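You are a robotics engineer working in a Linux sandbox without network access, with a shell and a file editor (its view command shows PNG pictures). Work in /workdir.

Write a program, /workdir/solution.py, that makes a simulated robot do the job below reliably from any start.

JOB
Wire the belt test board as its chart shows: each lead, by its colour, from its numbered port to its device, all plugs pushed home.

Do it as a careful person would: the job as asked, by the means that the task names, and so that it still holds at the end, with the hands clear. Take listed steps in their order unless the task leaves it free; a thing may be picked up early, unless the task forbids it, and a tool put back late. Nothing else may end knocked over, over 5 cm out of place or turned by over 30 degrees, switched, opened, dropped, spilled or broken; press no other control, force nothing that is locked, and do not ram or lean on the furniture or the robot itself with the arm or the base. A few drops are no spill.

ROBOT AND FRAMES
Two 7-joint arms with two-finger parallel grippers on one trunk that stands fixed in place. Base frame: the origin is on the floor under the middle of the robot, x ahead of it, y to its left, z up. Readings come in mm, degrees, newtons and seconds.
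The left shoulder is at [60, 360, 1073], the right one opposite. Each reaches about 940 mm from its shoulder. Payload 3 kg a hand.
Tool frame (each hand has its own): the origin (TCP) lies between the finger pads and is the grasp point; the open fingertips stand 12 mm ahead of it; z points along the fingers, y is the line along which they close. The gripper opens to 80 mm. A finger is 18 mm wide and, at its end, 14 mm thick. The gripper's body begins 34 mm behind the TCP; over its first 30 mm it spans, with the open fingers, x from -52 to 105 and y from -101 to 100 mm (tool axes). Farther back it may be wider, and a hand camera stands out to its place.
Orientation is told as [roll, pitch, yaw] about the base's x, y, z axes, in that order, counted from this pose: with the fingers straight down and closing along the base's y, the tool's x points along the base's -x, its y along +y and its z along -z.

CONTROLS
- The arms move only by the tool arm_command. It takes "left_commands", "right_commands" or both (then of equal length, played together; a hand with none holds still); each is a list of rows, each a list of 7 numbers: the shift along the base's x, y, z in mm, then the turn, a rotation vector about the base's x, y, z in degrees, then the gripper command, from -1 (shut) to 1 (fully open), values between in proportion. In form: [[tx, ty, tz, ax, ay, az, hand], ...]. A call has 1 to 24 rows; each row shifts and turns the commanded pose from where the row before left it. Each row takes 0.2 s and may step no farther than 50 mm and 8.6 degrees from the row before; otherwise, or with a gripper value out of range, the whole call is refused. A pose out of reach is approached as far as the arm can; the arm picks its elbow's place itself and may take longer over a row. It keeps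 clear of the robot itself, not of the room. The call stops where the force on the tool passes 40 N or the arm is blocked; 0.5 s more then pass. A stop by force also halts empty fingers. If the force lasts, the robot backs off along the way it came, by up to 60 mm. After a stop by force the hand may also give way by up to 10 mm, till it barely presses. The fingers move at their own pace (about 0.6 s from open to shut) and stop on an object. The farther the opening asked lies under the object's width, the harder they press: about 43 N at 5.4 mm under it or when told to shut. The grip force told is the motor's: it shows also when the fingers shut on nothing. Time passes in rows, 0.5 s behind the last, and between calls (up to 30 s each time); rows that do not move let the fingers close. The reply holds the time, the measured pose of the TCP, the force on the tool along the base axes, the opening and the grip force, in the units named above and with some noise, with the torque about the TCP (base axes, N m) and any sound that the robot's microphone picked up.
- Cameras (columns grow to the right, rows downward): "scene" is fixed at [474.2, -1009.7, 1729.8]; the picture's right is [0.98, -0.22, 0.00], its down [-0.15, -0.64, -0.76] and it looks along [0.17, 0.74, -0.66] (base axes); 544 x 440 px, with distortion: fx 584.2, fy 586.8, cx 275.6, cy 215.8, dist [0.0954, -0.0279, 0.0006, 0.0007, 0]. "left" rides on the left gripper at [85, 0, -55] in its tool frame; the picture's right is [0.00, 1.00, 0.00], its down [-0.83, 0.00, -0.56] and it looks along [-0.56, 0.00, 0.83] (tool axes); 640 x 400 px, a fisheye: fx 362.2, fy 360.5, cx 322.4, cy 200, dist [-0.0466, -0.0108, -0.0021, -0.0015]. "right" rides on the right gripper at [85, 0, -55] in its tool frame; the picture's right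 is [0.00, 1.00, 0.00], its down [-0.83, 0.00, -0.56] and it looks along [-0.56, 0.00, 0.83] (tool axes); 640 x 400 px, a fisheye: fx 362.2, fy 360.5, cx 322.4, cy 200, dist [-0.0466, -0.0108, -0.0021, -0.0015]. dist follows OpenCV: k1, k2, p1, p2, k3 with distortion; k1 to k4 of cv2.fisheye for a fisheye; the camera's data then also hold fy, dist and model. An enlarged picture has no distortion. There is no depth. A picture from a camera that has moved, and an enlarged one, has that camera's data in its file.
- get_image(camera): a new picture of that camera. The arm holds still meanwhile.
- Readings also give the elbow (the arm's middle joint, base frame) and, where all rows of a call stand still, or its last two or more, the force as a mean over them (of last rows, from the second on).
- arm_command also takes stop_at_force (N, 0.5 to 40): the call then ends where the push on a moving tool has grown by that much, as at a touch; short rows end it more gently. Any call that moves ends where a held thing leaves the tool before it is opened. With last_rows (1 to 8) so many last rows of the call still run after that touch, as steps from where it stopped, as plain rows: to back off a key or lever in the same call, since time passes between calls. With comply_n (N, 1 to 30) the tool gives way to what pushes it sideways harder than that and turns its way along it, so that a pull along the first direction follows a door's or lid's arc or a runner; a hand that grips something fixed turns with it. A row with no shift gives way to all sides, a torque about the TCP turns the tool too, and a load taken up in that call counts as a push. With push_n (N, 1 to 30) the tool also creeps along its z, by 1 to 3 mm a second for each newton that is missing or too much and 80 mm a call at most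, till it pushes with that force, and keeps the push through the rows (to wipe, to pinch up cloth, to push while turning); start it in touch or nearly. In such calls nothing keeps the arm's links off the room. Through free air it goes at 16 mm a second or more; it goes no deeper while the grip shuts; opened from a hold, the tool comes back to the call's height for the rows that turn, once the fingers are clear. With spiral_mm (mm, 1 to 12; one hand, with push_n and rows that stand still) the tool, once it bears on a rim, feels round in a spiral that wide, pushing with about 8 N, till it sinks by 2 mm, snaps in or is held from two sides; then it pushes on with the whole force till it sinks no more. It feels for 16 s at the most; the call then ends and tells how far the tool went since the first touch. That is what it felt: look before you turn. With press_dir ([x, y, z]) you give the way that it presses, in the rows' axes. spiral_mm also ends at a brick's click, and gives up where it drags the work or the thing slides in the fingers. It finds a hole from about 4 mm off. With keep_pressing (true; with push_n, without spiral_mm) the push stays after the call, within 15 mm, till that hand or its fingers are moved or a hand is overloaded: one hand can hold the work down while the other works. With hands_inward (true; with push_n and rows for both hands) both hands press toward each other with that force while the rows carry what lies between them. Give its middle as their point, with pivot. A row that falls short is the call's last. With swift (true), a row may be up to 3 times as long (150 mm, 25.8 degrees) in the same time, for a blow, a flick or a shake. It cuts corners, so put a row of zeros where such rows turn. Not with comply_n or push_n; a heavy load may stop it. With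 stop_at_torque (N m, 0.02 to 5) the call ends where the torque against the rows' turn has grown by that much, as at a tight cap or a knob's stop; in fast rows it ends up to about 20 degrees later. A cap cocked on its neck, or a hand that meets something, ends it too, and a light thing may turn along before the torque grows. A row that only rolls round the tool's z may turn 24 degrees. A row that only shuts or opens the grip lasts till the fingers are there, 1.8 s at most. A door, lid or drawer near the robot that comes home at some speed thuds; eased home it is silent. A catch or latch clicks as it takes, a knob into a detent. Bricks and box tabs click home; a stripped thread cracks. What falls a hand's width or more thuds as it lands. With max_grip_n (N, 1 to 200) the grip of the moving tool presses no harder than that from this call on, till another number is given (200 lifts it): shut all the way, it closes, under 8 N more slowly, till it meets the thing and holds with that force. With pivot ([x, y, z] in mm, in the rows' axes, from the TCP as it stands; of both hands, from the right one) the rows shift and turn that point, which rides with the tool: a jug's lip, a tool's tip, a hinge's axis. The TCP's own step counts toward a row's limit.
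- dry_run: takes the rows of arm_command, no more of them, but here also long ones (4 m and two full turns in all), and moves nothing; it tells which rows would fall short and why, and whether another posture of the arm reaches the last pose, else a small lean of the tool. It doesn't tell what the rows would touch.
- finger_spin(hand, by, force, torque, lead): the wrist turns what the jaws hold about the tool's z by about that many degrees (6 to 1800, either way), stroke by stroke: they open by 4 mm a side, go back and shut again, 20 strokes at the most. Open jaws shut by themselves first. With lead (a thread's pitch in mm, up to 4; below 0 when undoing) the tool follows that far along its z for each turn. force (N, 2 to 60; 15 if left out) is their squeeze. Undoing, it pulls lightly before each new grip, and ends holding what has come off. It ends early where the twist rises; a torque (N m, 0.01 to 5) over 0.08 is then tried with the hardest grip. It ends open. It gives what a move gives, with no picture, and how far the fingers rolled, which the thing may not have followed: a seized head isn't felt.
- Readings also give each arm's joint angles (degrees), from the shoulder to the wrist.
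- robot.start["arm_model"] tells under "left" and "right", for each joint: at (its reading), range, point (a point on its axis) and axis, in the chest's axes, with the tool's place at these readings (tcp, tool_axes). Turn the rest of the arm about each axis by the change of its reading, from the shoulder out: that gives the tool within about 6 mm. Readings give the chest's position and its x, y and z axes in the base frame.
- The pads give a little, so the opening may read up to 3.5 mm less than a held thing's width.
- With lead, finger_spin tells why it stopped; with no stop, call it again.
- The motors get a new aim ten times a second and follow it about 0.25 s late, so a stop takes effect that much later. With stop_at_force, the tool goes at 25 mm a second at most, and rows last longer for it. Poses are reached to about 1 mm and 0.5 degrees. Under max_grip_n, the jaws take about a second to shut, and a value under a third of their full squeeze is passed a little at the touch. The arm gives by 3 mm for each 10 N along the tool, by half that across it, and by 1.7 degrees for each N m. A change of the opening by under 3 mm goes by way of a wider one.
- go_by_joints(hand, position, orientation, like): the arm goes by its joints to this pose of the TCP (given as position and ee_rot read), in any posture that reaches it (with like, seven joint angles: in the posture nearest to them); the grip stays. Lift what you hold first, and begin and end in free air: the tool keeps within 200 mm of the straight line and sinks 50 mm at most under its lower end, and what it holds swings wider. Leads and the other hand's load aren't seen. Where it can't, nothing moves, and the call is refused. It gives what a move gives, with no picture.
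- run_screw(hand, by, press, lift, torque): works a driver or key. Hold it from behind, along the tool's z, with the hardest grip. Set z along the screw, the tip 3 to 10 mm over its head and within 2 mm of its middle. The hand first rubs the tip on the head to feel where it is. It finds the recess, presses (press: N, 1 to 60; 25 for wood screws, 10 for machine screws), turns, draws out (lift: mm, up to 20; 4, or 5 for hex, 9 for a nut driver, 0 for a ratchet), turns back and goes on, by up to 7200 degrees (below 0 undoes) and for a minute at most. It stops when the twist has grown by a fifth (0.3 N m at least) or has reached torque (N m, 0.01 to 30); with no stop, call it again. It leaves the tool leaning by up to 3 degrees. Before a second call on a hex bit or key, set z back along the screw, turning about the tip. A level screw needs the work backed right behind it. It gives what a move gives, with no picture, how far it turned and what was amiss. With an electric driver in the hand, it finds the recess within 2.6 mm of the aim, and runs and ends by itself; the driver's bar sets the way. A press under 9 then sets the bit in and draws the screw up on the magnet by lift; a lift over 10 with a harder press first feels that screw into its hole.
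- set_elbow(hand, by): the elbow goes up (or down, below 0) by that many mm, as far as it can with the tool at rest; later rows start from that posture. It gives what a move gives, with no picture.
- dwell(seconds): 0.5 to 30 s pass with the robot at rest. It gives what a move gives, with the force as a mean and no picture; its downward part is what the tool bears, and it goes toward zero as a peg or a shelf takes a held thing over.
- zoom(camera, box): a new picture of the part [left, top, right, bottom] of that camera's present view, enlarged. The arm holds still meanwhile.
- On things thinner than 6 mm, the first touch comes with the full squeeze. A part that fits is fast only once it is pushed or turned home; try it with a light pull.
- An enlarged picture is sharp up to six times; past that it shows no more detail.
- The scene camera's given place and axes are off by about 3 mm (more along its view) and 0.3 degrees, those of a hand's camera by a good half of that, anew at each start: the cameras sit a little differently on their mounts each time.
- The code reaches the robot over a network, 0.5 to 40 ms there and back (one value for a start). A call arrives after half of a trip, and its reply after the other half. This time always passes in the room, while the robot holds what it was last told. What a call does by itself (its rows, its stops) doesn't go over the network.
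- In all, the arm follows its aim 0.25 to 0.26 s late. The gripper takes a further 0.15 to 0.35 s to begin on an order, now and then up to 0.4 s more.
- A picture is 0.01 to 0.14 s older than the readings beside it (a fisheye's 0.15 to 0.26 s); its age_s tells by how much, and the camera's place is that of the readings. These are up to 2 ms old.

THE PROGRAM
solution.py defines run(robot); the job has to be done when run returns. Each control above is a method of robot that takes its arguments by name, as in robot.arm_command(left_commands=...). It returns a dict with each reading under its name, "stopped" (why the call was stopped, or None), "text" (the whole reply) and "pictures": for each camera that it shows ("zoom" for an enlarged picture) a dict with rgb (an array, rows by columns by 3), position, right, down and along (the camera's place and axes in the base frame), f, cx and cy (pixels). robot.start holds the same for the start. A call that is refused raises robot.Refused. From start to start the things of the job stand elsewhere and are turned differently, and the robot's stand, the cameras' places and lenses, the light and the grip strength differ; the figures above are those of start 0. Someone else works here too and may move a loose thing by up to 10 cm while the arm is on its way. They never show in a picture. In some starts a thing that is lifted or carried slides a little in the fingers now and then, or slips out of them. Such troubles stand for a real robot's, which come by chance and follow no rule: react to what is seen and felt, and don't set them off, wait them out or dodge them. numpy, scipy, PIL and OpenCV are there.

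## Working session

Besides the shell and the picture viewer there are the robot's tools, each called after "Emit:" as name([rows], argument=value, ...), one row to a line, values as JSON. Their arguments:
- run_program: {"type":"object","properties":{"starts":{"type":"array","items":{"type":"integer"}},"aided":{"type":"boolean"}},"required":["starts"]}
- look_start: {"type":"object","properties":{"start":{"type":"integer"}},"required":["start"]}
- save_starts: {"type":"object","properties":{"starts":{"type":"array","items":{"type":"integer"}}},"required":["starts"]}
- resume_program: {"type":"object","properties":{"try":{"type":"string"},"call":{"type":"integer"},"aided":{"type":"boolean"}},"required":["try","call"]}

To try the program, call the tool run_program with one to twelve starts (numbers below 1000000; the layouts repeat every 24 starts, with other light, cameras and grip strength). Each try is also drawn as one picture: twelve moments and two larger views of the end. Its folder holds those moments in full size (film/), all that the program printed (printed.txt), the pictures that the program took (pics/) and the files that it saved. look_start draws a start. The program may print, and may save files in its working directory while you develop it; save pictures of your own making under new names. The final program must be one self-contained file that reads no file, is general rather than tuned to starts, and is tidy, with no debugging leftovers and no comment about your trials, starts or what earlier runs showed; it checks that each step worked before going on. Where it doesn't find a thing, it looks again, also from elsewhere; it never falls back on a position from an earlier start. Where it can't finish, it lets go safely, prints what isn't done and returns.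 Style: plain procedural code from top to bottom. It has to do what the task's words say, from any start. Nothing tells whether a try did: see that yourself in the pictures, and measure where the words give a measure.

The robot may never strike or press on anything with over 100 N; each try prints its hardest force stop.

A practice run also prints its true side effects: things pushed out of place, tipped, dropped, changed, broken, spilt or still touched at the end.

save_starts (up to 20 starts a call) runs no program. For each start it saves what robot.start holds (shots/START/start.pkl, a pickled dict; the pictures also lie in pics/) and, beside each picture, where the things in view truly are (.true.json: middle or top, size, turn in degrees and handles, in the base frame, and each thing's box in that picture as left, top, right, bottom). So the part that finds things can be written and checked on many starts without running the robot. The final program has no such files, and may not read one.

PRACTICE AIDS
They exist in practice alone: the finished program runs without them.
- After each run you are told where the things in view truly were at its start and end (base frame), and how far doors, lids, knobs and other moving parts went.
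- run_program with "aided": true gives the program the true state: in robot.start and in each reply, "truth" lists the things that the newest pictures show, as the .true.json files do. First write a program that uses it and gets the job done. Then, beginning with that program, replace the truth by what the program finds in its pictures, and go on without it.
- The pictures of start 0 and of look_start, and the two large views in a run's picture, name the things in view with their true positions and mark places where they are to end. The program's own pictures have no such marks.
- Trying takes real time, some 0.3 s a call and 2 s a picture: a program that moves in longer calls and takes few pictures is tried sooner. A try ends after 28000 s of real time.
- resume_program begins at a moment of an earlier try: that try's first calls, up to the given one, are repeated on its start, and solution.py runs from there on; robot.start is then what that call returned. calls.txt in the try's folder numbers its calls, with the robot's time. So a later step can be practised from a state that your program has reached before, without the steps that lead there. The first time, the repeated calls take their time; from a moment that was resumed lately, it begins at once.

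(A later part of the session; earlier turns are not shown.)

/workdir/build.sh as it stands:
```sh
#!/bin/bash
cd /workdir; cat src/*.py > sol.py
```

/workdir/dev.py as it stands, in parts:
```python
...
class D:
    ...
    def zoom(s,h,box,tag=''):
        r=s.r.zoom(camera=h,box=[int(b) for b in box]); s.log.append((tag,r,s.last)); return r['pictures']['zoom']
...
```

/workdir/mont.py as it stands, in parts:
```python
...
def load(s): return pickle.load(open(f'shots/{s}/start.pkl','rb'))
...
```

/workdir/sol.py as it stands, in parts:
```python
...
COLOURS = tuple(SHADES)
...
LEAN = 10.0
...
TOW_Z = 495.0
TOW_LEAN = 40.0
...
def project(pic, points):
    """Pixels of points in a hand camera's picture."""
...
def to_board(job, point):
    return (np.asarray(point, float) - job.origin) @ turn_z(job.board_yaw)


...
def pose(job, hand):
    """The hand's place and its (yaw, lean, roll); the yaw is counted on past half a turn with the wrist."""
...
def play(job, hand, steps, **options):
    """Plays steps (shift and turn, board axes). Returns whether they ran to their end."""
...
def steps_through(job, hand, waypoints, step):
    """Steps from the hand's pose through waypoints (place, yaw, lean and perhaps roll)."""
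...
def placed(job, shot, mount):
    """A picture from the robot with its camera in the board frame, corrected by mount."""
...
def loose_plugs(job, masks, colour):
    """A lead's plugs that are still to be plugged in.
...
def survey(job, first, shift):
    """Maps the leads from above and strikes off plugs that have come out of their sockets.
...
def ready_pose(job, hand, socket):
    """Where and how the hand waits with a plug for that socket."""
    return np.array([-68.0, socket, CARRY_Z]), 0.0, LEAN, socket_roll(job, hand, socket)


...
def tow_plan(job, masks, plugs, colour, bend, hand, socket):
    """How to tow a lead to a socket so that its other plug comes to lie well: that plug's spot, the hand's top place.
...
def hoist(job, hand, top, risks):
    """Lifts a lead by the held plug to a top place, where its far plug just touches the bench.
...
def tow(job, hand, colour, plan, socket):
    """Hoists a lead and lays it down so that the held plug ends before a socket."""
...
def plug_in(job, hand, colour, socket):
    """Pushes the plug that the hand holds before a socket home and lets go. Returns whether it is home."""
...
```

View /workdir/v/tows.png

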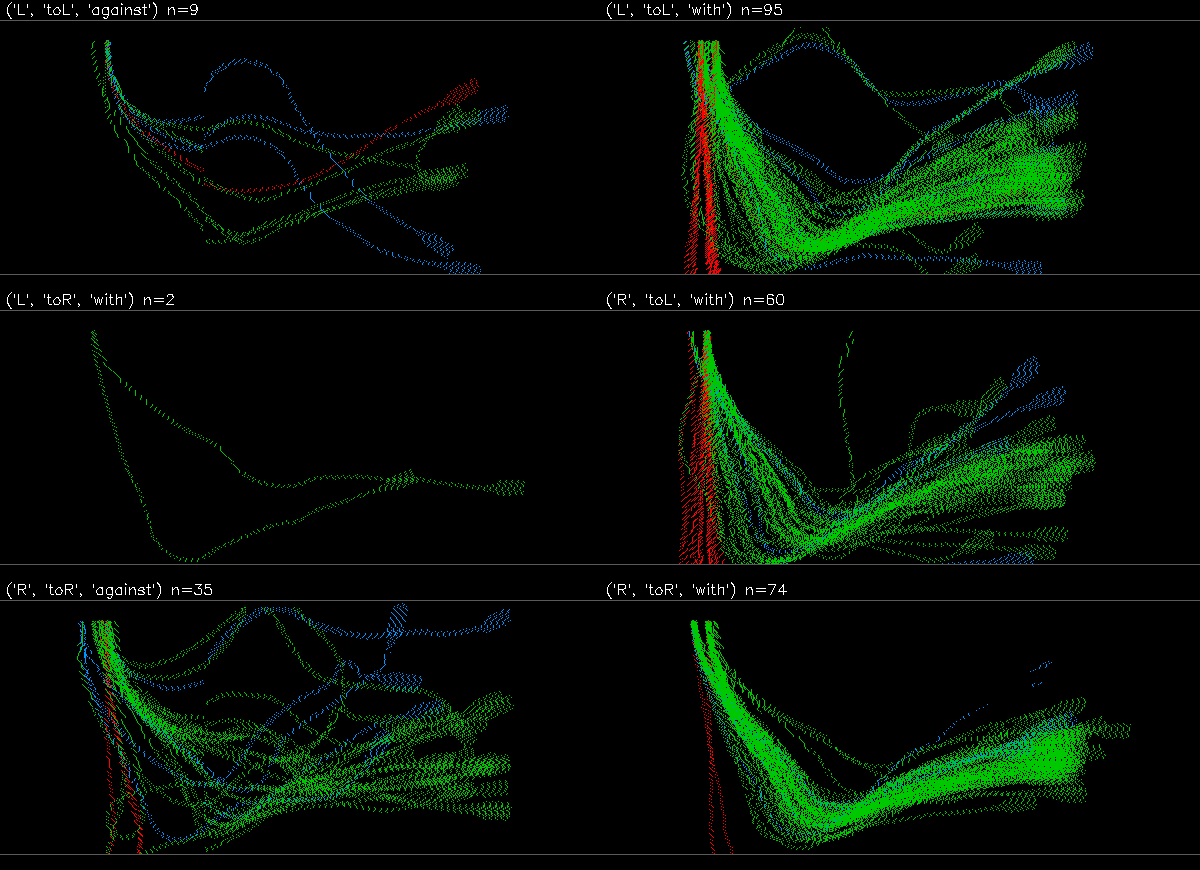

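```bash
cd /workdir && cat > t_over5.py <<'EOF'
import pickle,numpy as np,sys,collections
rows=pickle.load(open(sys.argv[1],'rb'))
G=collections.defaultdict(list)
for r in rows:
    if r['mode'] in('tow','retow') and 'pts' in r and r['sp']*r['side']>0:
        sp=abs(r['sp'])
        G[(r['hand'],'toL' if r['sp']>0 else 'toR',r['col'],r['sock'],r['mode'],'<320' if sp<318 else '320-350' if sp<=352 else '>350')].append(r)
for k,v in sorted(G.items()):
    ok=[r for r in v if r['res']!='over' and r['free']]
    fy=[np.sign(r['sp'])*(max(r['free'],key=lambda f:f[3])[1]-r['sock'])-abs(r['sp']) for r in ok]
    print(k,len(v),'over',sum(r['res']=='over' for r in v),'other',sum(r['res']=='other' for r in v),'minx',np.percentile([r['minx'] for r in ok],[10,50,90]).round() if ok else '','dy',np.percentile(fy,[10,50,90]).round() if ok else '')
print()
for r in rows:
    if r['res']=='over': print(r['run'],r['hand'],r['col'],r['sock'],r['mode'],round(r['sp']),'s',r['side'],'yaw',r['yaw'],r['at'],'out',r['out'],''.join(c[0] for c in r.get('done',[])),r.get('plan'))
EOF
python3 t_over5.py /tmp/rows.pkl
```

```text
('L', 'toL', 'blue', -42, 'retow', '320-350') 1 over 0 other 0 minx [-194. -194. -194.] dy [31. 31. 31.]
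('L', 'toL', 'blue', -42, 'tow', '320-350') 1 over 0 other 0 minx [-210. -210. -210.] dy [29. 29. 29.]
('L', 'toL', 'green', 42, 'retow', '320-350') 1 over 0 other 0 minx [-230. -230. -230.] dy [16. 16. 16.]
('L', 'toL', 'green', 42, 'tow', '320-350') 5 over 0 other 0 minx [-246. -234. -185.] dy [-48. -26.  -4.]
('L', 'toL', 'orange', 0, 'retow', '<320') 2 over 0 other 0 minx [-251. -245. -239.] dy [-15.  -8.  -2.]
('L', 'toL', 'orange', 0, 'retow', '>350') 6 over 1 other 1 minx [-225. -204. -178.] dy [-30.  -2.   5.]
('L', 'toL', 'orange', 0, 'tow', '320-350') 34 over 11 other 3 minx [-244. -228. -198.] dy [-54.   5.  31.]
('L', 'toL', 'orange', 0, 'tow', '>350') 2 over 0 other 0 minx [-230. -226. -221.] dy [-38. -27. -16.]
('L', 'toL', 'purple', -84, 'retow', '<320') 2 over 0 other 1 minx [-238. -230. -223.] dy [ 48.  82. 116.]
('L', 'toL', 'purple', -84, 'tow', '<320') 1 over 0 other 1 minx [-226. -226. -226.] dy [93. 93. 93.]
('L', 'toL', 'yellow', -175, 'tow', '320-350') 1 over 0 other 0 minx [-225. -225. -225.] dy [20. 20. 20.]
('L', 'toL', 'yellow', 84, 'retow', '320-350') 3 over 1 other 0 minx [-235. -231. -227.] dy [-11.  -8.  -4.]
('L', 'toL', 'yellow', 84, 'retow', '<320') 2 over 0 other 0 minx [-234. -208. -182.] dy [ 8. 40. 72.]
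('L', 'toL', 'yellow', 84, 'tow', '320-350') 34 over 3 other 0 minx [-242. -228. -213.] dy [-13.  23.  38.]
('L', 'toR', 'green', 335, 'tow', '320-350') 2 over 0 other 0 minx [-244. -218. -192.] dy [-18.  26.  69.]
('R', 'toL', 'orange', -345, 'retow', '>350') 2 over 0 other 0 minx [-214. -209. -204.] dy [-2.  3.  8.]
('R', 'toL', 'orange', -345, 'tow', '320-350') 4 over 1 other 1 minx [-232. -214. -211.] dy [-0. 20. 24.]
('R', 'toL', 'purple', -255, 'retow', '<320') 9 over 1 other 1 minx [-254. -240. -229.] dy [-17.  22.  46.]
('R', 'toL', 'purple', -255, 'retow', '>350') 6 over 1 other 0 minx [-242. -215. -203.] dy [-123.  -10.    5.]
('R', 'toL', 'purple', -255, 'tow', '320-350') 29 over 8 other 2 minx [-238. -229. -214.] dy [-35.  11.  30.]
('R', 'toL', 'purple', -255, 'tow', '<320') 10 over 2 other 0 minx [-254. -254. -251.] dy [ 1. 25. 34.]
('R', 'toR', 'blue', -42, 'retow', '320-350') 2 over 0 other 0 minx [-238. -224. -210.] dy [-31.  -2.  28.]
('R', 'toR', 'blue', -42, 'tow', '320-350') 27 over 1 other 0 minx [-238. -224. -214.] dy [-3. 17. 29.]
('R', 'toR', 'green', 42, 'retow', '320-350') 3 over 0 other 0 minx [-238. -234. -228.] dy [-16.   1.   9.]
('R', 'toR', 'green', 42, 'retow', '>350') 3 over 0 other 0 minx [-219. -209. -200.] dy [-26.  18.  19.]
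('R', 'toR', 'green', 42, 'tow', '320-350') 3 over 0 other 1 minx [-234. -224. -220.] dy [-16.  10.  19.]
('R', 'toR', 'green', 42, 'tow', '>350') 33 over 1 other 3 minx [-227. -219. -206.] dy [-40. -18.   7.]
('R', 'toR', 'purple', -84, 'tow', '320-350') 3 over 0 other 0 minx [-244. -224. -202.] dy [ 4. 15. 43.]

028_start52 L orange 0 tow 340 s 1 yaw -100 (-209, 186) out False p 6
028_start52 L yellow 84 tow 330 s 1 yaw -117 (-125, 233) out False op 12
028_start54 R purple -255 tow 340 s 1 yaw -78 (-111, -54) out False  4
028_start54 R purple -255 retow 380 s 1 yaw 0 (0, -255) out True  6
028_start54 L orange 0 tow 340 s 1 yaw -90 (-207, 215) out False p 10
028_start54 R orange 0 retow -340 s 1 yaw 0 (0, 0) out True p 12
028_start59 R purple -255 tow 340 s 1 yaw -77 (-142, -10) out False  4
028_start64 R purple -255 tow 340 s 1 yaw -56 (-100, 0) out False  4
028_start66 L orange 0 tow 340 s 1 yaw -97 (-202, 270) out False p 11
028_start66 L orange 0 retow 380 s 1 yaw 0 (0, 0) out True p 13
028_start69 L orange 0 tow 340 s 1 yaw -85 (-212, 240) out False p 6
028_start84 R purple -255 tow 340 s 1 yaw -43 (-90, -45) out False  4
034_start103 R purple -255 tow 330 s 1 yaw -67 (-171, -100) out False  5
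034_start103 R green 42 tow -390 s -1 yaw 90 (-203, -454) out False oyp 15
034_start112 R purple -255 tow 340 s 1 yaw -41 (-91, 3) out False  4
034_start113 R blue -42 tow -340 s -1 yaw 95 (-88, -504) out False oygp 18
034_start114 L orange 0 tow 340 s 1 yaw -97 (-201, 269) out False yp 8
034_start117 L orange 0 tow 340 s 1 yaw -85 (-211, 239) out False p 9
034_start119 R purple -255 tow 340 s 1 yaw -75 (-120, -10) out False  4
035_start100 R blue -42 tow -380 s 1 yaw -71 (-166, -330) out False oygp 22
035_start102 L orange 0 tow 340 s 1 yaw -89 (-167, -45) out False p 8
035_start113 L yellow 84 carry 0 s 1 yaw -87 (-173, -43) out False op 13
035_start113 L yellow 84 carry 0 s -1 yaw -131 (-188, 1) out False op 17
037_start113 L green 42 retow 370 s -1 yaw 0 (0, 42) out False obp 35
037_start18 R blue -42 tow -370 s 1 yaw -48 (-145, -376) out False oyp 16
039_start120 L orange 0 tow 340 s 1 yaw -103 (-197, 246) out False p 6
039_start121 R purple -255 tow 330 s 1 yaw -74 (-141, -38) out False  4
039_start124 R purple -255 tow 300 s 1 yaw -73 (-136, -49) out False  3
039_start131 R purple -255 tow 310 s 1 yaw -78 (-143, -10) out False  4
039_start131 R purple -255 retow 270 s 1 yaw 0 (0, -255) out True  6
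039_start131 L orange 0 tow 340 s 1 yaw -103 (-206, 197) out False p 11
039_start133 L orange 0 tow 340 s 1 yaw -71 (-192, 246) out False p 6
039_start138 L orange 0 tow 340 s 1 yaw -97 (-202, 272) out False p 6
039_start138 L yellow 84 tow 330 s 1 yaw -85 (-110, 235) out False op 11
039_start138 L yellow 84 retow 330 s 1 yaw 0 (0, 84) out True op 13
039_start140 R orange -345 tow 340 s 1 yaw -57 (-218, 206) out False p 6
039_start141 L yellow 84 tow 330 s 1 yaw -103 (-115, 138) out False op 9
```

```bash
cd /workdir && cat exp.sh; ls ex; sed -n 110,290p src/a_base.py
```

```text
#!/bin/bash
# exp.sh file.py : solution.py = sol.py + experiment
cd /workdir; ./build.sh; (echo "import sys; sys.path.insert(0,'/workdir')"; cat sol.py; echo; cat $1; cat <<EOF

import dbg
_run0 = run
def run(robot): return _run0(dbg.Spy(robot))
EOF
) > solution.py
elbow.py
lift.py
lift2.py
outside.py
replay.py
straight.py
touch.py
tow1.py


def tool_axes(yaw, lean, roll=0.0):
    """The tool's axes as columns. The hand faces along yaw, leans back by lean and to its right by roll."""
    turn = Rotation.from_euler("yxz", [-lean, roll, yaw], degrees=True)
    return turn.as_matrix() @ np.diag([-1.0, 1.0, -1.0])


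def project(pic, points):
    """Pixels of points in a hand camera's picture."""
    q = (np.asarray(points, float) - pic.position) @ pic.axes.T
    if pic.dist is None:
        scale = 1.0 / np.maximum(q[..., 2], 1e-3)
    else:
        r = np.hypot(q[..., 0], q[..., 1]) + 1e-9
        t = np.arctan2(r, q[..., 2])
        scale = t * np.polyval([*pic.dist[::-1], 1.0], np.minimum(t, 1.1) ** 2) / r
    return q[..., :2] * scale[..., None] * pic.focal + pic.centre


def rays(pic, pixels):
    """Unit lines of sight through pixels."""
    xy = (np.asarray(pixels, float) - pic.centre) / pic.focal
    r = np.linalg.norm(xy, axis=-1, keepdims=True) + 1e-9
    t = np.arctan(r)
    if pic.dist is not None:
        for _ in range(20):
            t = r / np.polyval([*pic.dist[::-1], 1.0], np.minimum(t, 1.1) ** 2)
    return np.concatenate([xy / r * np.sin(t), np.cos(t)], -1) @ pic.axes


def sample(image, pixels):
    """The image's values at a 2D array of pixels; zero outside it."""
    uv = np.clip(pixels, -9999, 9999).astype(np.float32)
    return cv2.remap(image, uv[..., 0], uv[..., 1], cv2.INTER_LINEAR)


def face_points(ys, zs):
    """A grid of points on the board's front plane, a row for each z."""
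    y, z = np.meshgrid(ys, zs)
    return np.stack([np.zeros_like(y), y, z], -1)


def likeness(a, b):
    """The correlation of two arrays."""
    a, b = a - a.mean(), b - b.mean()
    return float((a * b).sum() / (np.linalg.norm(a) * np.linalg.norm(b) + 1e-9))


# ---------------------------------------------------------------- arms and cameras

def new_job(robot):
    """All that the program knows. Until the board is found, its frame is the base frame."""
    return Record(robot=robot, reading=robot.start, origin=np.zeros(3), board_yaw=0.0, wiring=None, touch_z=None,
                  grip={hand: 1.0 for hand in HANDS}, mount={hand: np.zeros(6) for hand in HANDS}, white={},
                  plugged={colour: [] for colour in COLOURS}, lanes={colour: [] for colour in COLOURS},
                  shifts={colour: [] for colour in COLOURS}, bends={colour: 1 for colour in COLOURS},
                  misses=[], laid=[])


def to_board(job, point):
    return (np.asarray(point, float) - job.origin) @ turn_z(job.board_yaw)


def bearing(job, hand, place):
    """The direction of a place from the hand's shoulder, and its level distance."""
    away = (place - to_board(job, SHOULDER * [1, SIDE[hand], 1]))[..., :2]
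    return direction(away), np.linalg.norm(away, axis=-1)


def pose(job, hand):
    """The hand's place and its (yaw, lean, roll); the yaw is counted on past half a turn with the wrist."""
    place = to_board(job, job.reading[hand + "_position"])
    turn = Rotation.from_euler("xyz", job.reading[hand + "_ee_rot"], degrees=True)
    pitch, roll, yaw = turn.as_euler("yxz", degrees=True)
    wound = SIDE[hand] * job.reading[hand + "_joint angles"][6] + bearing(job, hand, place)[0]
    return place, np.array([wound + wrap(yaw - job.board_yaw - wound), -pitch, roll])


def force(job, hand):
    return np.array(job.reading[hand + "_force"]) @ turn_z(job.board_yaw)


def gap(job, hand):
    return job.reading[hand + "_finger_gap"]


def play(job, hand, steps, **options):
    """Plays steps (shift and turn, board axes). Returns whether they ran to their end."""
    to_base = turn_z(job.board_yaw)
    rows = [[*map(float, to_base @ s[:3]), *map(float, to_base @ s[3:]), job.grip[hand]]
            for s in np.asarray(steps, float)]
    for first in range(0, len(rows), 24):
        aim = job.reading[hand + "_position"] + np.sum(rows[first:first + 24], 0)[:3]
        job.reading = job.robot.arm_command(**{hand + "_commands": rows[first:first + 24]}, **options)
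        if job.reading["stopped"] or np.linalg.norm(job.reading[hand + "_position"] - aim) > 25:
            DEBUG("short", short=job.reading)
            return False
    return True


def steps_through(job, hand, waypoints, step):
    """Steps from the hand's pose through waypoints (place, yaw, lean and perhaps roll)."""
    place, angles = pose(job, hand)
    steps = []
    for target, *attitude in waypoints:
        shift, turn = target - place, np.array([*attitude, 0.0][:3]) - angles
        count = int(max(1, np.ceil(np.linalg.norm(shift) / step),
                        np.ceil(np.abs(turn).sum() / min(8.0, 3.0 + step / 7))))
        for i in range(count):
            change = tool_axes(*(angles + turn * (i + 1) / count)) @ tool_axes(*(angles + turn * i / count)).T
            steps.append([*(shift / count), *Rotation.from_matrix(change).as_rotvec(degrees=True)])
        place, angles = place + shift, angles + turn
    return steps


def move(job, hand, waypoints, step=45.0, rest=0, **options):
    """Goes through waypoints, then stands still for rest rows. Returns whether it got there."""
    ran = play(job, hand, steps_through(job, hand, waypoints, step) + [np.zeros(6)] * rest, **options)
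    return ran and np.linalg.norm(pose(job, hand)[0] - waypoints[-1][0]) < 12


def trim(job, hand, place, yaw, lean, roll=0.0, within=0.35):
    """Takes out what a move has left of its error."""
    for _ in range(4):
        now, angles = pose(job, hand)
        if np.linalg.norm(place - now) < within and np.abs(angles - [yaw, lean, roll]).max() < 0.35:
            break
        if not move(job, hand, [(place, yaw, lean, roll)], step=10.0):
            return False
    return True


def is_twisted(job, hand):
    """Whether the upper arm has turned so far about itself that the elbow may swing out."""
    return abs(job.reading[hand + "_joint angles"][2]) > 30


def take_posture(job, hand, yaw):
    """Turns the hand to a yaw on the spot, by the joints, and leaves the arm in its ordinary posture.

    Left to itself, the arm shares a turn among its joints and swings its elbow out."""
    now_yaw, lean, roll = pose(job, hand)[1]
    joints = job.reading[hand + "_joint angles"]
    turn = Rotation.from_euler("yxz", [-lean, roll, yaw + job.board_yaw], degrees=True)
    try:
        job.reading = job.robot.go_by_joints(hand=hand, position=list(job.reading[hand + "_position"]),
                                             orientation=turn.as_euler("xyz", degrees=True).tolist(),
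                                             like=[*POSTURE, float(joints[6] + SIDE[hand] * (yaw - now_yaw))])
        DEBUG("unwind", hand, np.round(joints), np.round(job.reading[hand + "_joint angles"]), job.reading["stopped"])
    except job.robot.Refused as refusal:
        print("The arm keeps its posture:", refusal)


def placed(job, shot, mount):
    """A picture from the robot with its camera in the board frame, corrected by mount."""
    axes = np.array([shot["right"], shot["down"], shot["along"]], float) @ turn_z(job.board_yaw)
    return Record(rgb=shot["rgb"], grey=shot.get("grey"), position=to_board(job, shot["position"]) + mount[:3] @ axes,
                  axes=Rotation.from_rotvec(mount[3:], degrees=True).as_matrix() @ axes,
                  focal=np.array([shot["f"], shot.get("fy", shot["f"])]),
                  centre=np.array([shot["cx"], shot["cy"]]),
                  dist=shot["dist"] if shot.get("model") == "fisheye" else None)


def shoot(job, hand, box=None):
    """A new picture as the robot gives it, enlarged if a box is named."""
    if box is None:
        shot = job.robot.get_image(camera=hand)["pictures"][hand]
    else:
        shot = job.robot.zoom(camera=hand, box=[int(b) for b in box])["pictures"]["zoom"]
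    return dict(shot, hand=hand, grey=shot["rgb"].astype(np.float32).mean(-1))


def look(job, hand, box=None):
    return placed(job, shoot(job, hand, box), job.mount[hand])
```

```bash
cd /workdir && grep -n "closer 3 " -A12 runs/039_start121/log.txt | cut -c1-150; sed -n 80,112p runs/039_start121/calls.txt | cut -c1-170; ls runs/039_start121 | grep -v -E "^(closer|plan|fit)"; grep -n "def held_plug" -A42 src/d_survey.py
```

```text
24:closer 3 t=140 real 226 n80 R purple>-255 direct c1.4 yaw -74 s1 w36 b8 at -141,-38
25-lowered 0.7 False 14.6
26-shut 14.1 37.3 [-140.8  -39.2   15.3]
27-tow 75 1.0 False
28-carry True None 14.1 [ 0.9 -0.3 -1.1]
29-carry True None 14.1 [ 0.1 -0.1 -0.3]
30-carry True None 14.1 [ 0.2 -0.5  0.3]
31-fit [ 3.13  1.34 -1.84 -1.82  0.58] 0.99
32-push [11.7  0.8 -0.5] [-0.7  0.4 -0.9] stopped in row 3 (right hand): it sank and bears again, or is held from two sides; the commanded pose is now
33-leads {'o': 1.3, 'y': 8.5, 'g': 56.8, 'b': 59.2, 'p': -60.0}
34-plan 4 t=186 real 300 n108 none
35-leads {'o': 1.3, 'y': 8.5, 'g': 56.8, 'b': 59.2, 'p': -60.0}
36-plan 5 t=197 real 316 n115 none
80 140.2 s get_image
81 141.8 s arm_command
82 143.2 s arm_command
83 143.9 s arm_command
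84 144.6 s arm_command
85 145.4 s arm_command
86 146.1 s arm_command
87 148.8 s arm_command
88 150.0 s arm_command
89 153.2 s arm_command
90 158.1 s arm_command
91 163.5 s arm_command
92 165.2 s arm_command
93 167.0 s arm_command
94 167.0 s zoom
95 169.3 s arm_command
96 170.1 s arm_command
97 170.8 s arm_command
98 171.5 s arm_command
99 172.3 s arm_command
100 176.6 s arm_command
101 178.2 s arm_command
102 179.6 s arm_command
103 182.1 s arm_command
104 182.1 s get_image
105 184.5 s arm_command
106 184.5 s get_image
107 186.3 s arm_command
108 186.3 s get_image
109 190.3 s arm_command
110 192.8 s arm_command
111 192.9 s get_image
112 195.2 s arm_command
calls.txt
film.png
log.txt
printed.txt
solution.py
186:def held_plug(job, hand, colour):
187-    """The middle and axis of the plug that the hand holds toward the board, or None."""
188-    place, (yaw, _, roll) = pose(job, hand)
189-    expected = place + tool_axes(yaw, 0.0, roll) @ [4 - GRIP_BACK, 0, GRASP_Z - PLUG_RADIUS]
190-    return fit_plug(job, hand, colour, look(job, hand, (215, 190, 425, 400)), expected, yaw, [12, 2, 6, 2, 3])
191-
192-
193-def short_of_home(job, colour, socket):
194-    """How far a plug stands out of its socket, seen from close by; None if it isn't in it."""
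195-    hand = server(job, socket)
196-    park(job, OTHER[hand])
197-    home = np.array([SEATED_X, socket, SOCKET_Z])
198-    grip_width(job, hand, 80)
199-    travel(job, hand, np.array([-45.0, socket, LOOK_Z + 10]), 0.0, rest=SETTLE)
200-    plug = fit_plug(job, hand, colour, look(job, hand, (240, 110, 400, 270)), home, 0.0, [6, 0.2, 0.02, 3, 3])
201-    DEBUG("inspect", colour, round(socket), plug and round(home[0] - plug[0][0], 2), truth=(job, colour, socket))
202-    return home[0] - plug[0][0] if plug and home[0] - plug[0][0] < PIN_LENGTH - 2 else None
203-
204-
205-def survey(job, first, shift):
206-    """Maps the leads from above and strikes off plugs that have come out of their sockets.
207-
208-    The first hand looks at the middle and at its side, the other at its own."""
209-    park(job, OTHER[first])
210-    views = []
211-    for hand, aside in ((first, 0.0), (first, 290.0), (OTHER[first], 290.0)):
212-        aside = SIDE[hand] * aside + shift
213-        travel(job, hand, np.array([-180.0, aside, 250]), 0.0, -3.0, rest=2)
214-        views.append((hand, aside, look(job, hand)))
215-        if is_twisted(job, hand):
216-            take_posture(job, hand, 0.0)
217-    for colour, socket in seated_plugs(job):
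218-        hand, _, pic = min(views, key=lambda view: abs(view[1] - socket))
219-        body = project(pic, spread([SEATED_X, socket, SOCKET_Z], 0.0, *patch(range(-18, -3, 2), range(-3, 4, 2))))
220-        shown = hue_masks(Record(rgb=sample(pic.rgb, body[None])), job.white[hand])[colour].mean()
221-        DEBUG("seated", colour, round(socket), round(shown, 2), truth=(job, colour, socket))
222-        if shown < 0.5 and short_of_home(job, colour, socket) is None:
223-            job.plugged[colour].remove(socket)
224-    masks = {colour: np.zeros(MAP.shape[:2], np.float32) for colour in COLOURS}
225-    nearest = np.argmin([np.abs(MAP[..., 1] - aside) for _, aside, _ in views], 0)
226-    for k, (hand, _, pic) in enumerate(views):
227-        paint(job, masks, hand, pic, nearest == k)
228-    return masks
```

```bash
cd /workdir && cat ex/replay.py; cat ex/tow1.py | head -50; cat mont.py | head -30; sed -n 140,185p src/d_survey.py; ls runs/040_start130 runs/040_start130/pics | head -20; ls runs/040_start130/pics | wc -l
```

```text
def run(robot):
    job, masks = dbg.load('/workdir/runs/037_start107/closer03.pkl')
    job.robot = robot; job.reading = robot.start; job.grip['right'] = -1.0
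    plugs = [p for c in COLOURS for p in loose_plugs(job, masks, c)]
    class Watch:
        Refused = robot.Refused
        def __getattr__(s, name):
            def g(**kw):
                out = getattr(robot, name)(**kw)
                t = robot.get_image(camera='scene')['truth']
                t = t.get('things', t) if isinstance(t, dict) else t
                if isinstance(t, dict): t = [x for v in t.values() for x in (v.get('things', []) if isinstance(v, dict) else v)]
                print(name, out['t'], np.round(to_board(job, out['right_position'])), [l for l in out['text'].split('\n') if 'thud' in l],
                      [(x['name'][:1], to_board(job, x['centre']).round().tolist()) for x in t if 'plug' in x['name'] and x['name'][:3] in ('ora', 'pur')])
                return out
            return g
    job.robot = Watch()
    tow(job, 'right', 'purple', tow_plan(job, masks, plugs, 'purple', 1, 'right', -255.0), -255.0)
    move(job, 'right', [ready_pose(job, 'right', -255.0)], rest=SETTLE)
    relay(job, masks, plugs, 'right', 'purple', -255.0)
NT=30
import json
def true_plugs(job, colour):
    out = job.robot.get_image(camera="scene"); t = out.get('truth')
    t = t.get('things', t) if isinstance(t, dict) else t
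    if isinstance(t, dict): t = [x for v in t.values() for x in (v.get('things', []) if isinstance(v, dict) else v)]
    P = {}
    for x in t:
        if x['name'].startswith(colour): P[(x['name'], tuple(x['centre']))] = 1
    return [(n.split()[1], to_board(job, c).round().tolist()) for n, c in P]

def trials(job, masks, plugs, grasp, *a):
    hand, colour = grasp.hand, grasp.plug.colour
    rng = np.random.default_rng(int(abs(job.origin[1] * 1000 + grasp.place[0] * 77)))
    DEBUG("chirality", hand, grasp.plug.side, round(job.origin[1]))
    for n in range(NT):
        side = grasp.plug.side if rng.random() < 0.7 else -grasp.plug.side
        centre = (-100 if hand == "right" else 100)
        S = float(rng.choice([300, 360, 420])); socket = centre - side * 170
        psi = -side * float(rng.choice([0, 35, 65])); lam = float(rng.choice([10, 30, 45])); k = float(rng.choice([0.6, 0.8, 1.0]))
        xb = float(rng.choice([-170, -130])); xm = float(rng.choice([-190, -140])); step = float(rng.choice([12, 22])); Z = float(rng.choice([500, 540]))
        def at(x, s, z, yaw): return np.array([x, socket + side * s, z]) + 60 * heading(yaw)
        while not within_reach(job, hand, at(-190, S + 45, Z + 10, psi), psi, lam) and abs(socket) < 420: socket += 20 * SIDE[hand]
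        if abs(socket) >= 420: continue
        now, (y0, _, _) = pose(job, hand)
        ok = move(job, hand, [(at_height([min(now[0], -100), now[1]], 110), y0, LEAN), (at(-190, S + 20, Z, psi), psi, lam)], step=22.0, rest=3)
        top = (pose(job, hand)[0] - at(-190, S + 20, Z, psi)).round().tolist()
        b0 = true_plugs(job, colour) if n % 3 == 0 else None
        ok &= move(job, hand, [(at(xb, S - 20, 455, psi), psi, lam), (at(xm, 0.25 * S, 455 - k * (0.75 * S - 20), psi), psi * 0.8, (lam + LEAN) / 2),
                               (ready_place(socket), 0.0, LEAN), (np.array([-42.0, socket, 64]), 0.0, LEAN)], step=step, rest=4)
        with open('trials.txt', 'a') as f:
            print(json.dumps(dict(n=n, ok=bool(ok), gap=gap(job, hand), hand=hand, chir=int(grasp.plug.side), side=int(side), socket=socket, S=S, psi=abs(psi), lam=lam, k=k, xb=xb, xm=xm, step=step, Z=Z, top=top, b0=b0, end=true_plugs(job, colour))), file=f)
        if gap(job, hand) < 8: break
    raise GiveUp("done")
bring = trials
import pickle,cv2,numpy as np,sys
def load(s): return pickle.load(open(f'shots/{s}/start.pkl','rb'))
for g in range(4):
    ims=[load(s)['pictures']['scene']['rgb'] for s in range(g*6,g*6+6)]
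    m=np.vstack([np.hstack(ims[:3]),np.hstack(ims[3:])])
    cv2.imwrite(f'v/scene{g}.png',m[...,::-1])
        ends = [other.place for other in plugs if other is not plug] or [MAP[masks[colour] > 0.4].mean(0)]
        plug.side = 1 if np.cross(plug.hinge - plug.place, ends[0] - plug.hinge)[2] < 0 else -1
    return plugs


def plug_depth(pic, pixels, middle, axis):
    """How deep each pixel's line of sight cuts into a plug's coloured part; below zero it passes by."""
    along = np.unique([*np.arange(-35.5, 3.7, 2.0), *np.transpose(PLUG_OUTLINE)[0]])
    lines, offset = rays(pic, pixels), pic.position - middle
    reach = (along - offset @ axis) / (lines @ axis)[:, None]
    off_axis = offset + reach[..., None] * lines[:, None] - along[:, None] * axis
    return (plug_radius(along) - np.linalg.norm(off_axis, axis=-1)).max(1)


def fit_plug(job, hand, colour, pic, expected, yaw, doubt):
    """The middle and axis of a plug in a close picture, or None.

    doubt tells how far it may be off the expected pose: in x, y, z, pitch and yaw."""
    mask = cv2.GaussianBlur(hue_masks(pic, job.white[hand])[colour], (0, 0), 2.0)
    pixels = np.stack(patch(np.arange(120, mask.shape[1] - 120, 6), np.arange(3, mask.shape[0], 6)), -1)
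    shown = mask[pixels[:, 1], pixels[:, 0]]

    def plug(x):
        return expected + x[:3], tool_axes(yaw + x[4], x[3]) @ [-1.0, 0, 0]

    def before_cable(x):
        middle, axis = plug(x)
        tail, front = project(pic, [middle + (PLUG_OUTLINE[-1][0] + 3) * axis, middle])
        return (pixels - tail) @ (front - tail) > 0

    def misses(x, softness, near):
        fill = 0.5 + 0.5 * np.tanh(plug_depth(pic, pixels[near], *plug(x)) / softness)
        return np.concatenate([fill - shown[near], x / doubt])

    x = np.zeros(5)
    for softness, band in ((1.5, 9.0), (0.7, 3.0), (0.35, 1.5)):
        near = (np.abs(plug_depth(pic, pixels, *plug(x))) < band) & before_cable(x)
        x = optimize.least_squares(misses, x, args=(softness, near), loss="soft_l1", f_scale=0.3,
                                   xtol=1e-3, ftol=1e-4).x
    depth = plug_depth(pic, pixels, *plug(x))
    inside, outside = shown[depth > 0.7], shown[(depth < -0.7) & (depth > -2.5) & before_cable(x)]
    contrast = inside.mean() - outside.mean() if len(inside) and len(outside) else 0.0
    DEBUG("fit", x.round(2), round(contrast, 2), held=(pic, pixels, depth))
    return plug(x) if contrast > 0.6 else None


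runs/040_start130:
calls.txt
film
film.png
pics
printed.txt
solution.py

runs/040_start130/pics:
000_left.json
000_left.png
000_right.json
000_right.png
000_scene.json
000_scene.png
003_left.json
003_left.png
006_left.json
006_left.png
008_left.json
304
```

```bash
cd /workdir && cat > ex/watch.py <<'EOF'
def snap(job, tag, y):
    shot = job.robot.get_image(camera='scene')['pictures']['scene']
    pic = placed(job, shot, np.zeros(6))
    c = project(pic, np.array([-150.0, y, 110.0]))
    z = job.robot.zoom(camera='scene', box=[int(c[0]-110), int(c[1]-110), int(c[0]+110), int(c[1]+110)])['pictures']['zoom']['rgb']
    im = cv2.resize(z[..., ::-1], (480, 480)); cv2.putText(im, tag, (5, 18), 0, .6, (0, 0, 255), 2); SN.append(im)
SN = []
def run(robot):
    job, masks = dbg.load('/workdir/runs/039_start121/closer03.pkl')
    job.robot = robot; job.reading = robot.start; job.grip['right'] = -1.0
    plugs = [p for c in COLOURS for p in loose_plugs(job, masks, c)]
    hand, socket = 'right', -255.0
    plan = tow_plan(job, masks, plugs, 'purple', 1, hand, socket)
    hoist(job, hand, plan.top, plan.risks)
    x, span = plan.top[0] + 15, plan.top[1] - socket
    fall = [(np.array([x, socket + 0.89 * span, TOW_Z - 40]), 0.0, TOW_LEAN),
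            (np.array([x, socket + 0.23 * span, TOW_Z - 12 - 0.6 * abs(span)]), 0.0, (TOW_LEAN + LEAN) / 2),
            ready_pose(job, hand, socket)]
    steps = steps_through(job, hand, fall, 20.0)
    snap(job, 'top', socket + 170)
    for part in np.array_split(np.array(steps), 6):
        play(job, hand, part)
        snap(job, str(pose(job, hand)[0].round()), socket + 170)
    play(job, hand, np.zeros((8, 6)))
    snap(job, 'rest', socket + 170)
    cv2.imwrite('watch.png', np.vstack([np.hstack(SN[:4]), np.hstack(SN[4:8])]))
EOF
./exp.sh ex/watch.py
```

```text
(no output)
```

Emit:
resume_program(try="039_start121", call=88)

```text
start 121: the program ran to its end; ended at 173 s after 25 calls; force stops 0; side effects: wi purple lead a is still touched; picture: runs/041_start121/film.png
truly, at the start (base frame, mm): yellow lead middle [626.0, 355.0, 743.0]; yellow plug middle [687.0, 225.0, 747.0], turned 35.0 degrees; yellow plug middle [726.0, 252.0, 747.0], turned -146.0 degrees; green lead middle [571.0, -326.0, 743.0]; green plug middle [559.0, -183.0, 747.0], turned 19.0 degrees; green plug middle [607.0, -187.0, 747.0], turned -4.0 degrees; orange lead middle [704.0, 236.0, 745.0]; orange plug middle [678.0, 97.0, 747.0], turned 0.0 degrees; orange plug middle [726.0, 96.0, 747.0], turned 180.0 degrees; blue lead middle [746.0, -360.0, 743.0]; blue plug middle [679.0, -243.0, 747.0], turned -146.0 degrees; blue plug middle [719.0, -217.0, 747.0], turned -149.0 degrees; purple lead middle [656.0, 87.0, 743.0]; purple plug middle [641.0, -44.0, 747.0], turned -14.0 degrees; purple plug middle [687.0, -56.0, 747.0], turned 165.0 degrees
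truly, at the end (base frame, mm): yellow lead middle [626.0, 355.0, 743.0]; yellow plug middle [687.0, 225.0, 747.0], turned 35.0 degrees; yellow plug middle [726.0, 252.0, 747.0], turned -146.0 degrees; green lead middle [632.0, -570.0, 743.0]; green plug middle [589.0, -431.0, 748.0], turned -1.0 degrees; green plug middle [659.0, -428.0, 748.0], turned -177.0 degrees; orange lead middle [705.0, 234.0, 745.0]; orange plug middle [695.0, 94.0, 748.0], turned 13.0 degrees; orange plug middle [726.0, 96.0, 747.0], turned 180.0 degrees; blue lead middle [743.0, -640.0, 743.0]; blue plug middle [685.0, -508.0, 748.0], turned -168.0 degrees; blue plug middle [779.0, -497.0, 748.0], turned -166.0 degrees; purple lead middle [591.0, -140.0, 764.0]; purple plug middle [721.0, -254.0, 822.0], turned 90.0 degrees; purple plug middle [643.0, 67.0, 748.0], turned 144.0 degrees; wiring chart middle [1071.0, 24.0, 873.0], turned -98.0 degrees
```

View /workdir/runs/041_start121/watch.png

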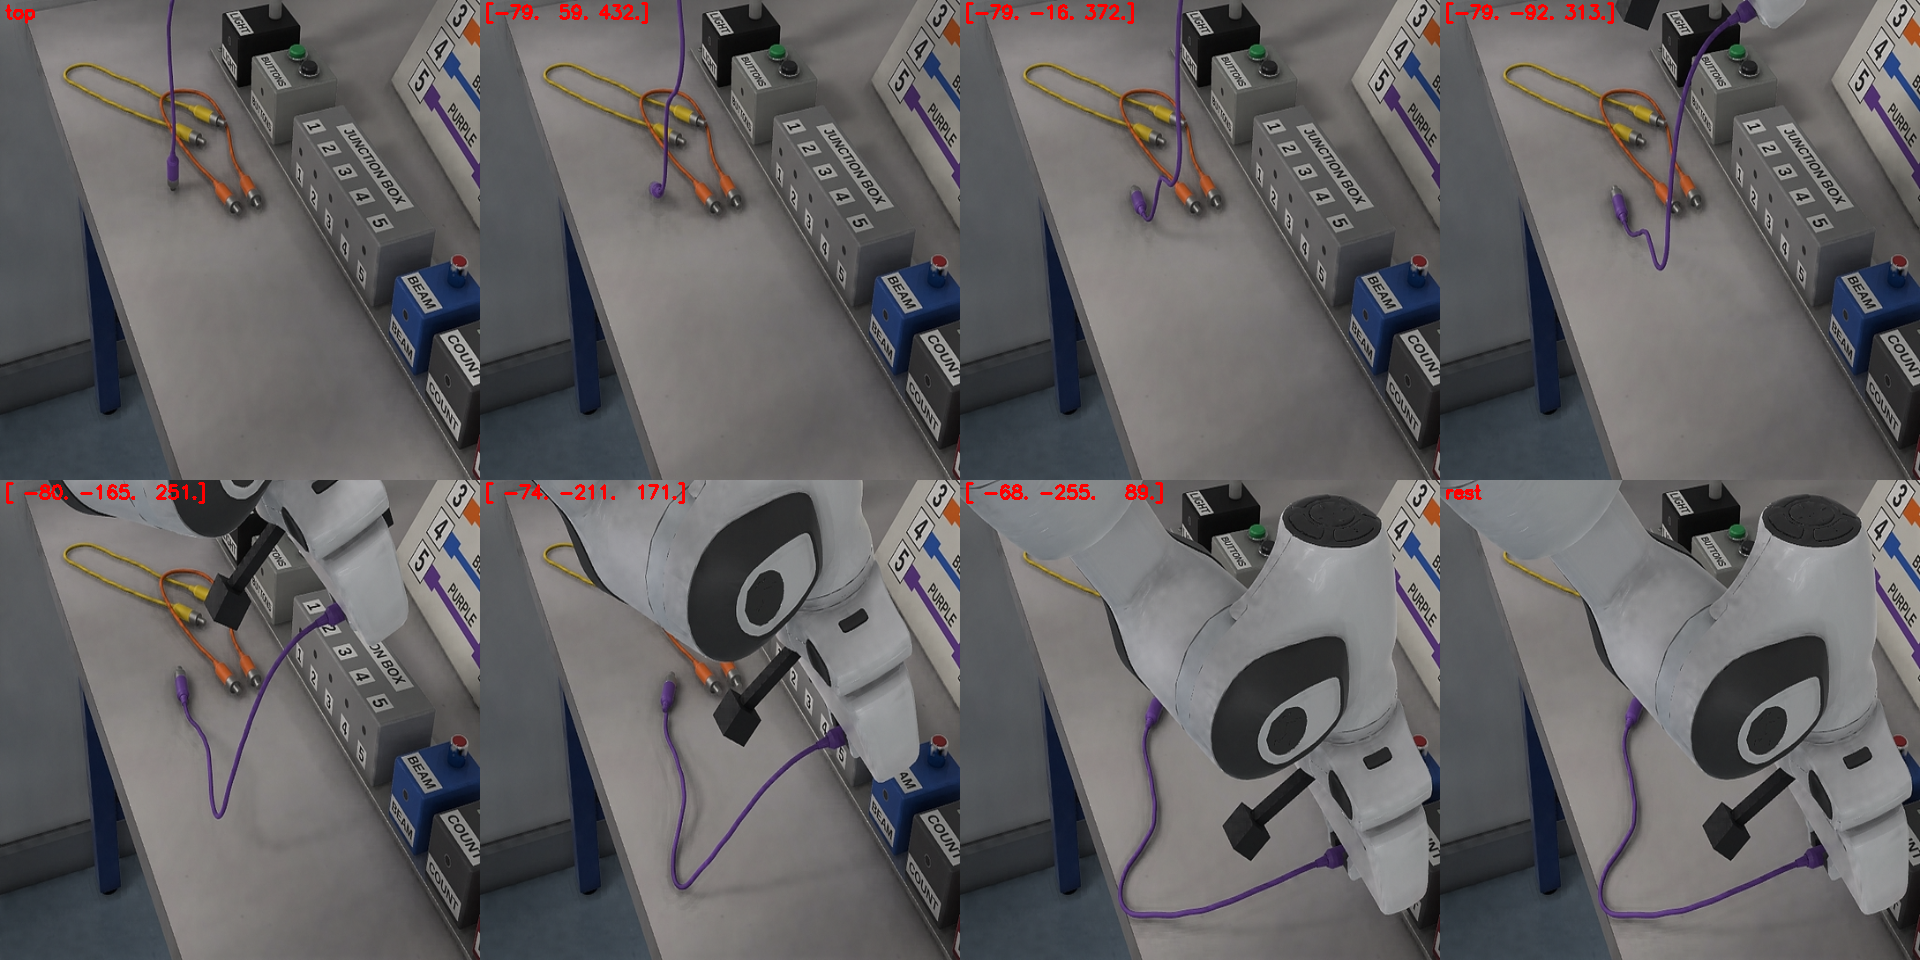

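```bash
cd /workdir && cat > ex/watch.py <<'EOF'
SN = []
def run(robot):
    job, masks = dbg.load('/workdir/runs/039_start121/closer03.pkl')
    job.robot = robot; job.reading = robot.start; job.grip['right'] = -1.0
    plugs = [p for c in COLOURS for p in loose_plugs(job, masks, c)]
    hand, socket = 'right', -255.0
    plan = tow_plan(job, masks, plugs, 'purple', 1, hand, socket)
    import pickle
    pic = placed(job, pickle.load(open('/workdir/shots/1/start.pkl', 'rb'))['pictures']['scene'], np.zeros(6))
    c = project(pic, np.array([-150.0, socket + 170, 30.0]))
    def snap(tag):
        z = robot.zoom(camera='scene', box=[int(c[0]-110), int(c[1]-110), int(c[0]+110), int(c[1]+110)])['pictures']['zoom']['rgb']
        im = cv2.resize(z[..., ::-1], (380, 380)); cv2.putText(im, tag, (5, 18), 0, .6, (0, 0, 255), 2); SN.append(im)
    class Watch:
        Refused = robot.Refused
        def __getattr__(s, name):
            def g(**kw):
                out = getattr(robot, name)(**kw)
                if name == 'arm_command': snap('%.1f %s' % (out['t'], to_board(job, out['right_position']).round()))
                return out
            return g
    tow(job, hand, 'purple', plan, socket)
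    job.robot = Watch()
    plug_in(job, hand, 'purple', socket)
    survey(job, hand, 0.0)
    while len(SN) % 5: SN.append(0 * SN[0])
    cv2.imwrite('watch.png', np.vstack([np.hstack(SN[i:i + 5]) for i in range(0, len(SN), 5)]))
EOF
./exp.sh ex/watch.py
```

```text
(no output)
```

Emit:
resume_program(try="039_start121", call=88)

```text
start 121: the program ran to its end; ended at 191 s after 32 calls; force stops 0; side effects: none; picture: runs/042_start121/film.png
truly, at the start (base frame, mm): yellow lead middle [626.0, 355.0, 743.0]; yellow plug middle [687.0, 225.0, 747.0], turned 35.0 degrees; yellow plug middle [726.0, 252.0, 747.0], turned -146.0 degrees; green lead middle [571.0, -326.0, 743.0]; green plug middle [559.0, -183.0, 747.0], turned 19.0 degrees; green plug middle [607.0, -187.0, 747.0], turned -4.0 degrees; orange lead middle [704.0, 236.0, 745.0]; orange plug middle [678.0, 97.0, 747.0], turned 0.0 degrees; orange plug middle [726.0, 96.0, 747.0], turned 180.0 degrees; blue lead middle [746.0, -360.0, 743.0]; blue plug middle [679.0, -243.0, 747.0], turned -146.0 degrees; blue plug middle [719.0, -217.0, 747.0], turned -149.0 degrees; purple lead middle [656.0, 87.0, 743.0]; purple plug middle [641.0, -44.0, 747.0], turned -14.0 degrees; purple plug middle [687.0, -56.0, 747.0], turned 165.0 degrees
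truly, at the end (base frame, mm): yellow lead middle [627.0, 355.0, 743.0]; yellow plug middle [690.0, 227.0, 748.0], turned 39.0 degrees; yellow plug middle [725.0, 252.0, 748.0], turned -148.0 degrees; green lead middle [632.0, -570.0, 743.0]; green plug middle [589.0, -431.0, 748.0], turned -1.0 degrees; green plug middle [659.0, -428.0, 748.0], turned -177.0 degrees; orange lead middle [705.0, 245.0, 745.0]; orange plug middle [705.0, 121.0, 747.0], turned -163.0 degrees; orange plug middle [724.0, 97.0, 747.0], turned 179.0 degrees; blue lead middle [743.0, -640.0, 743.0]; blue plug middle [685.0, -508.0, 748.0], turned -168.0 degrees; blue plug middle [779.0, -497.0, 748.0], turned -166.0 degrees; purple lead middle [578.0, -259.0, 699.0]; purple plug middle [770.0, -255.0, 792.0], turned 88.0 degrees; purple plug middle [523.0, -235.0, 490.0], turned 90.0 degrees
```

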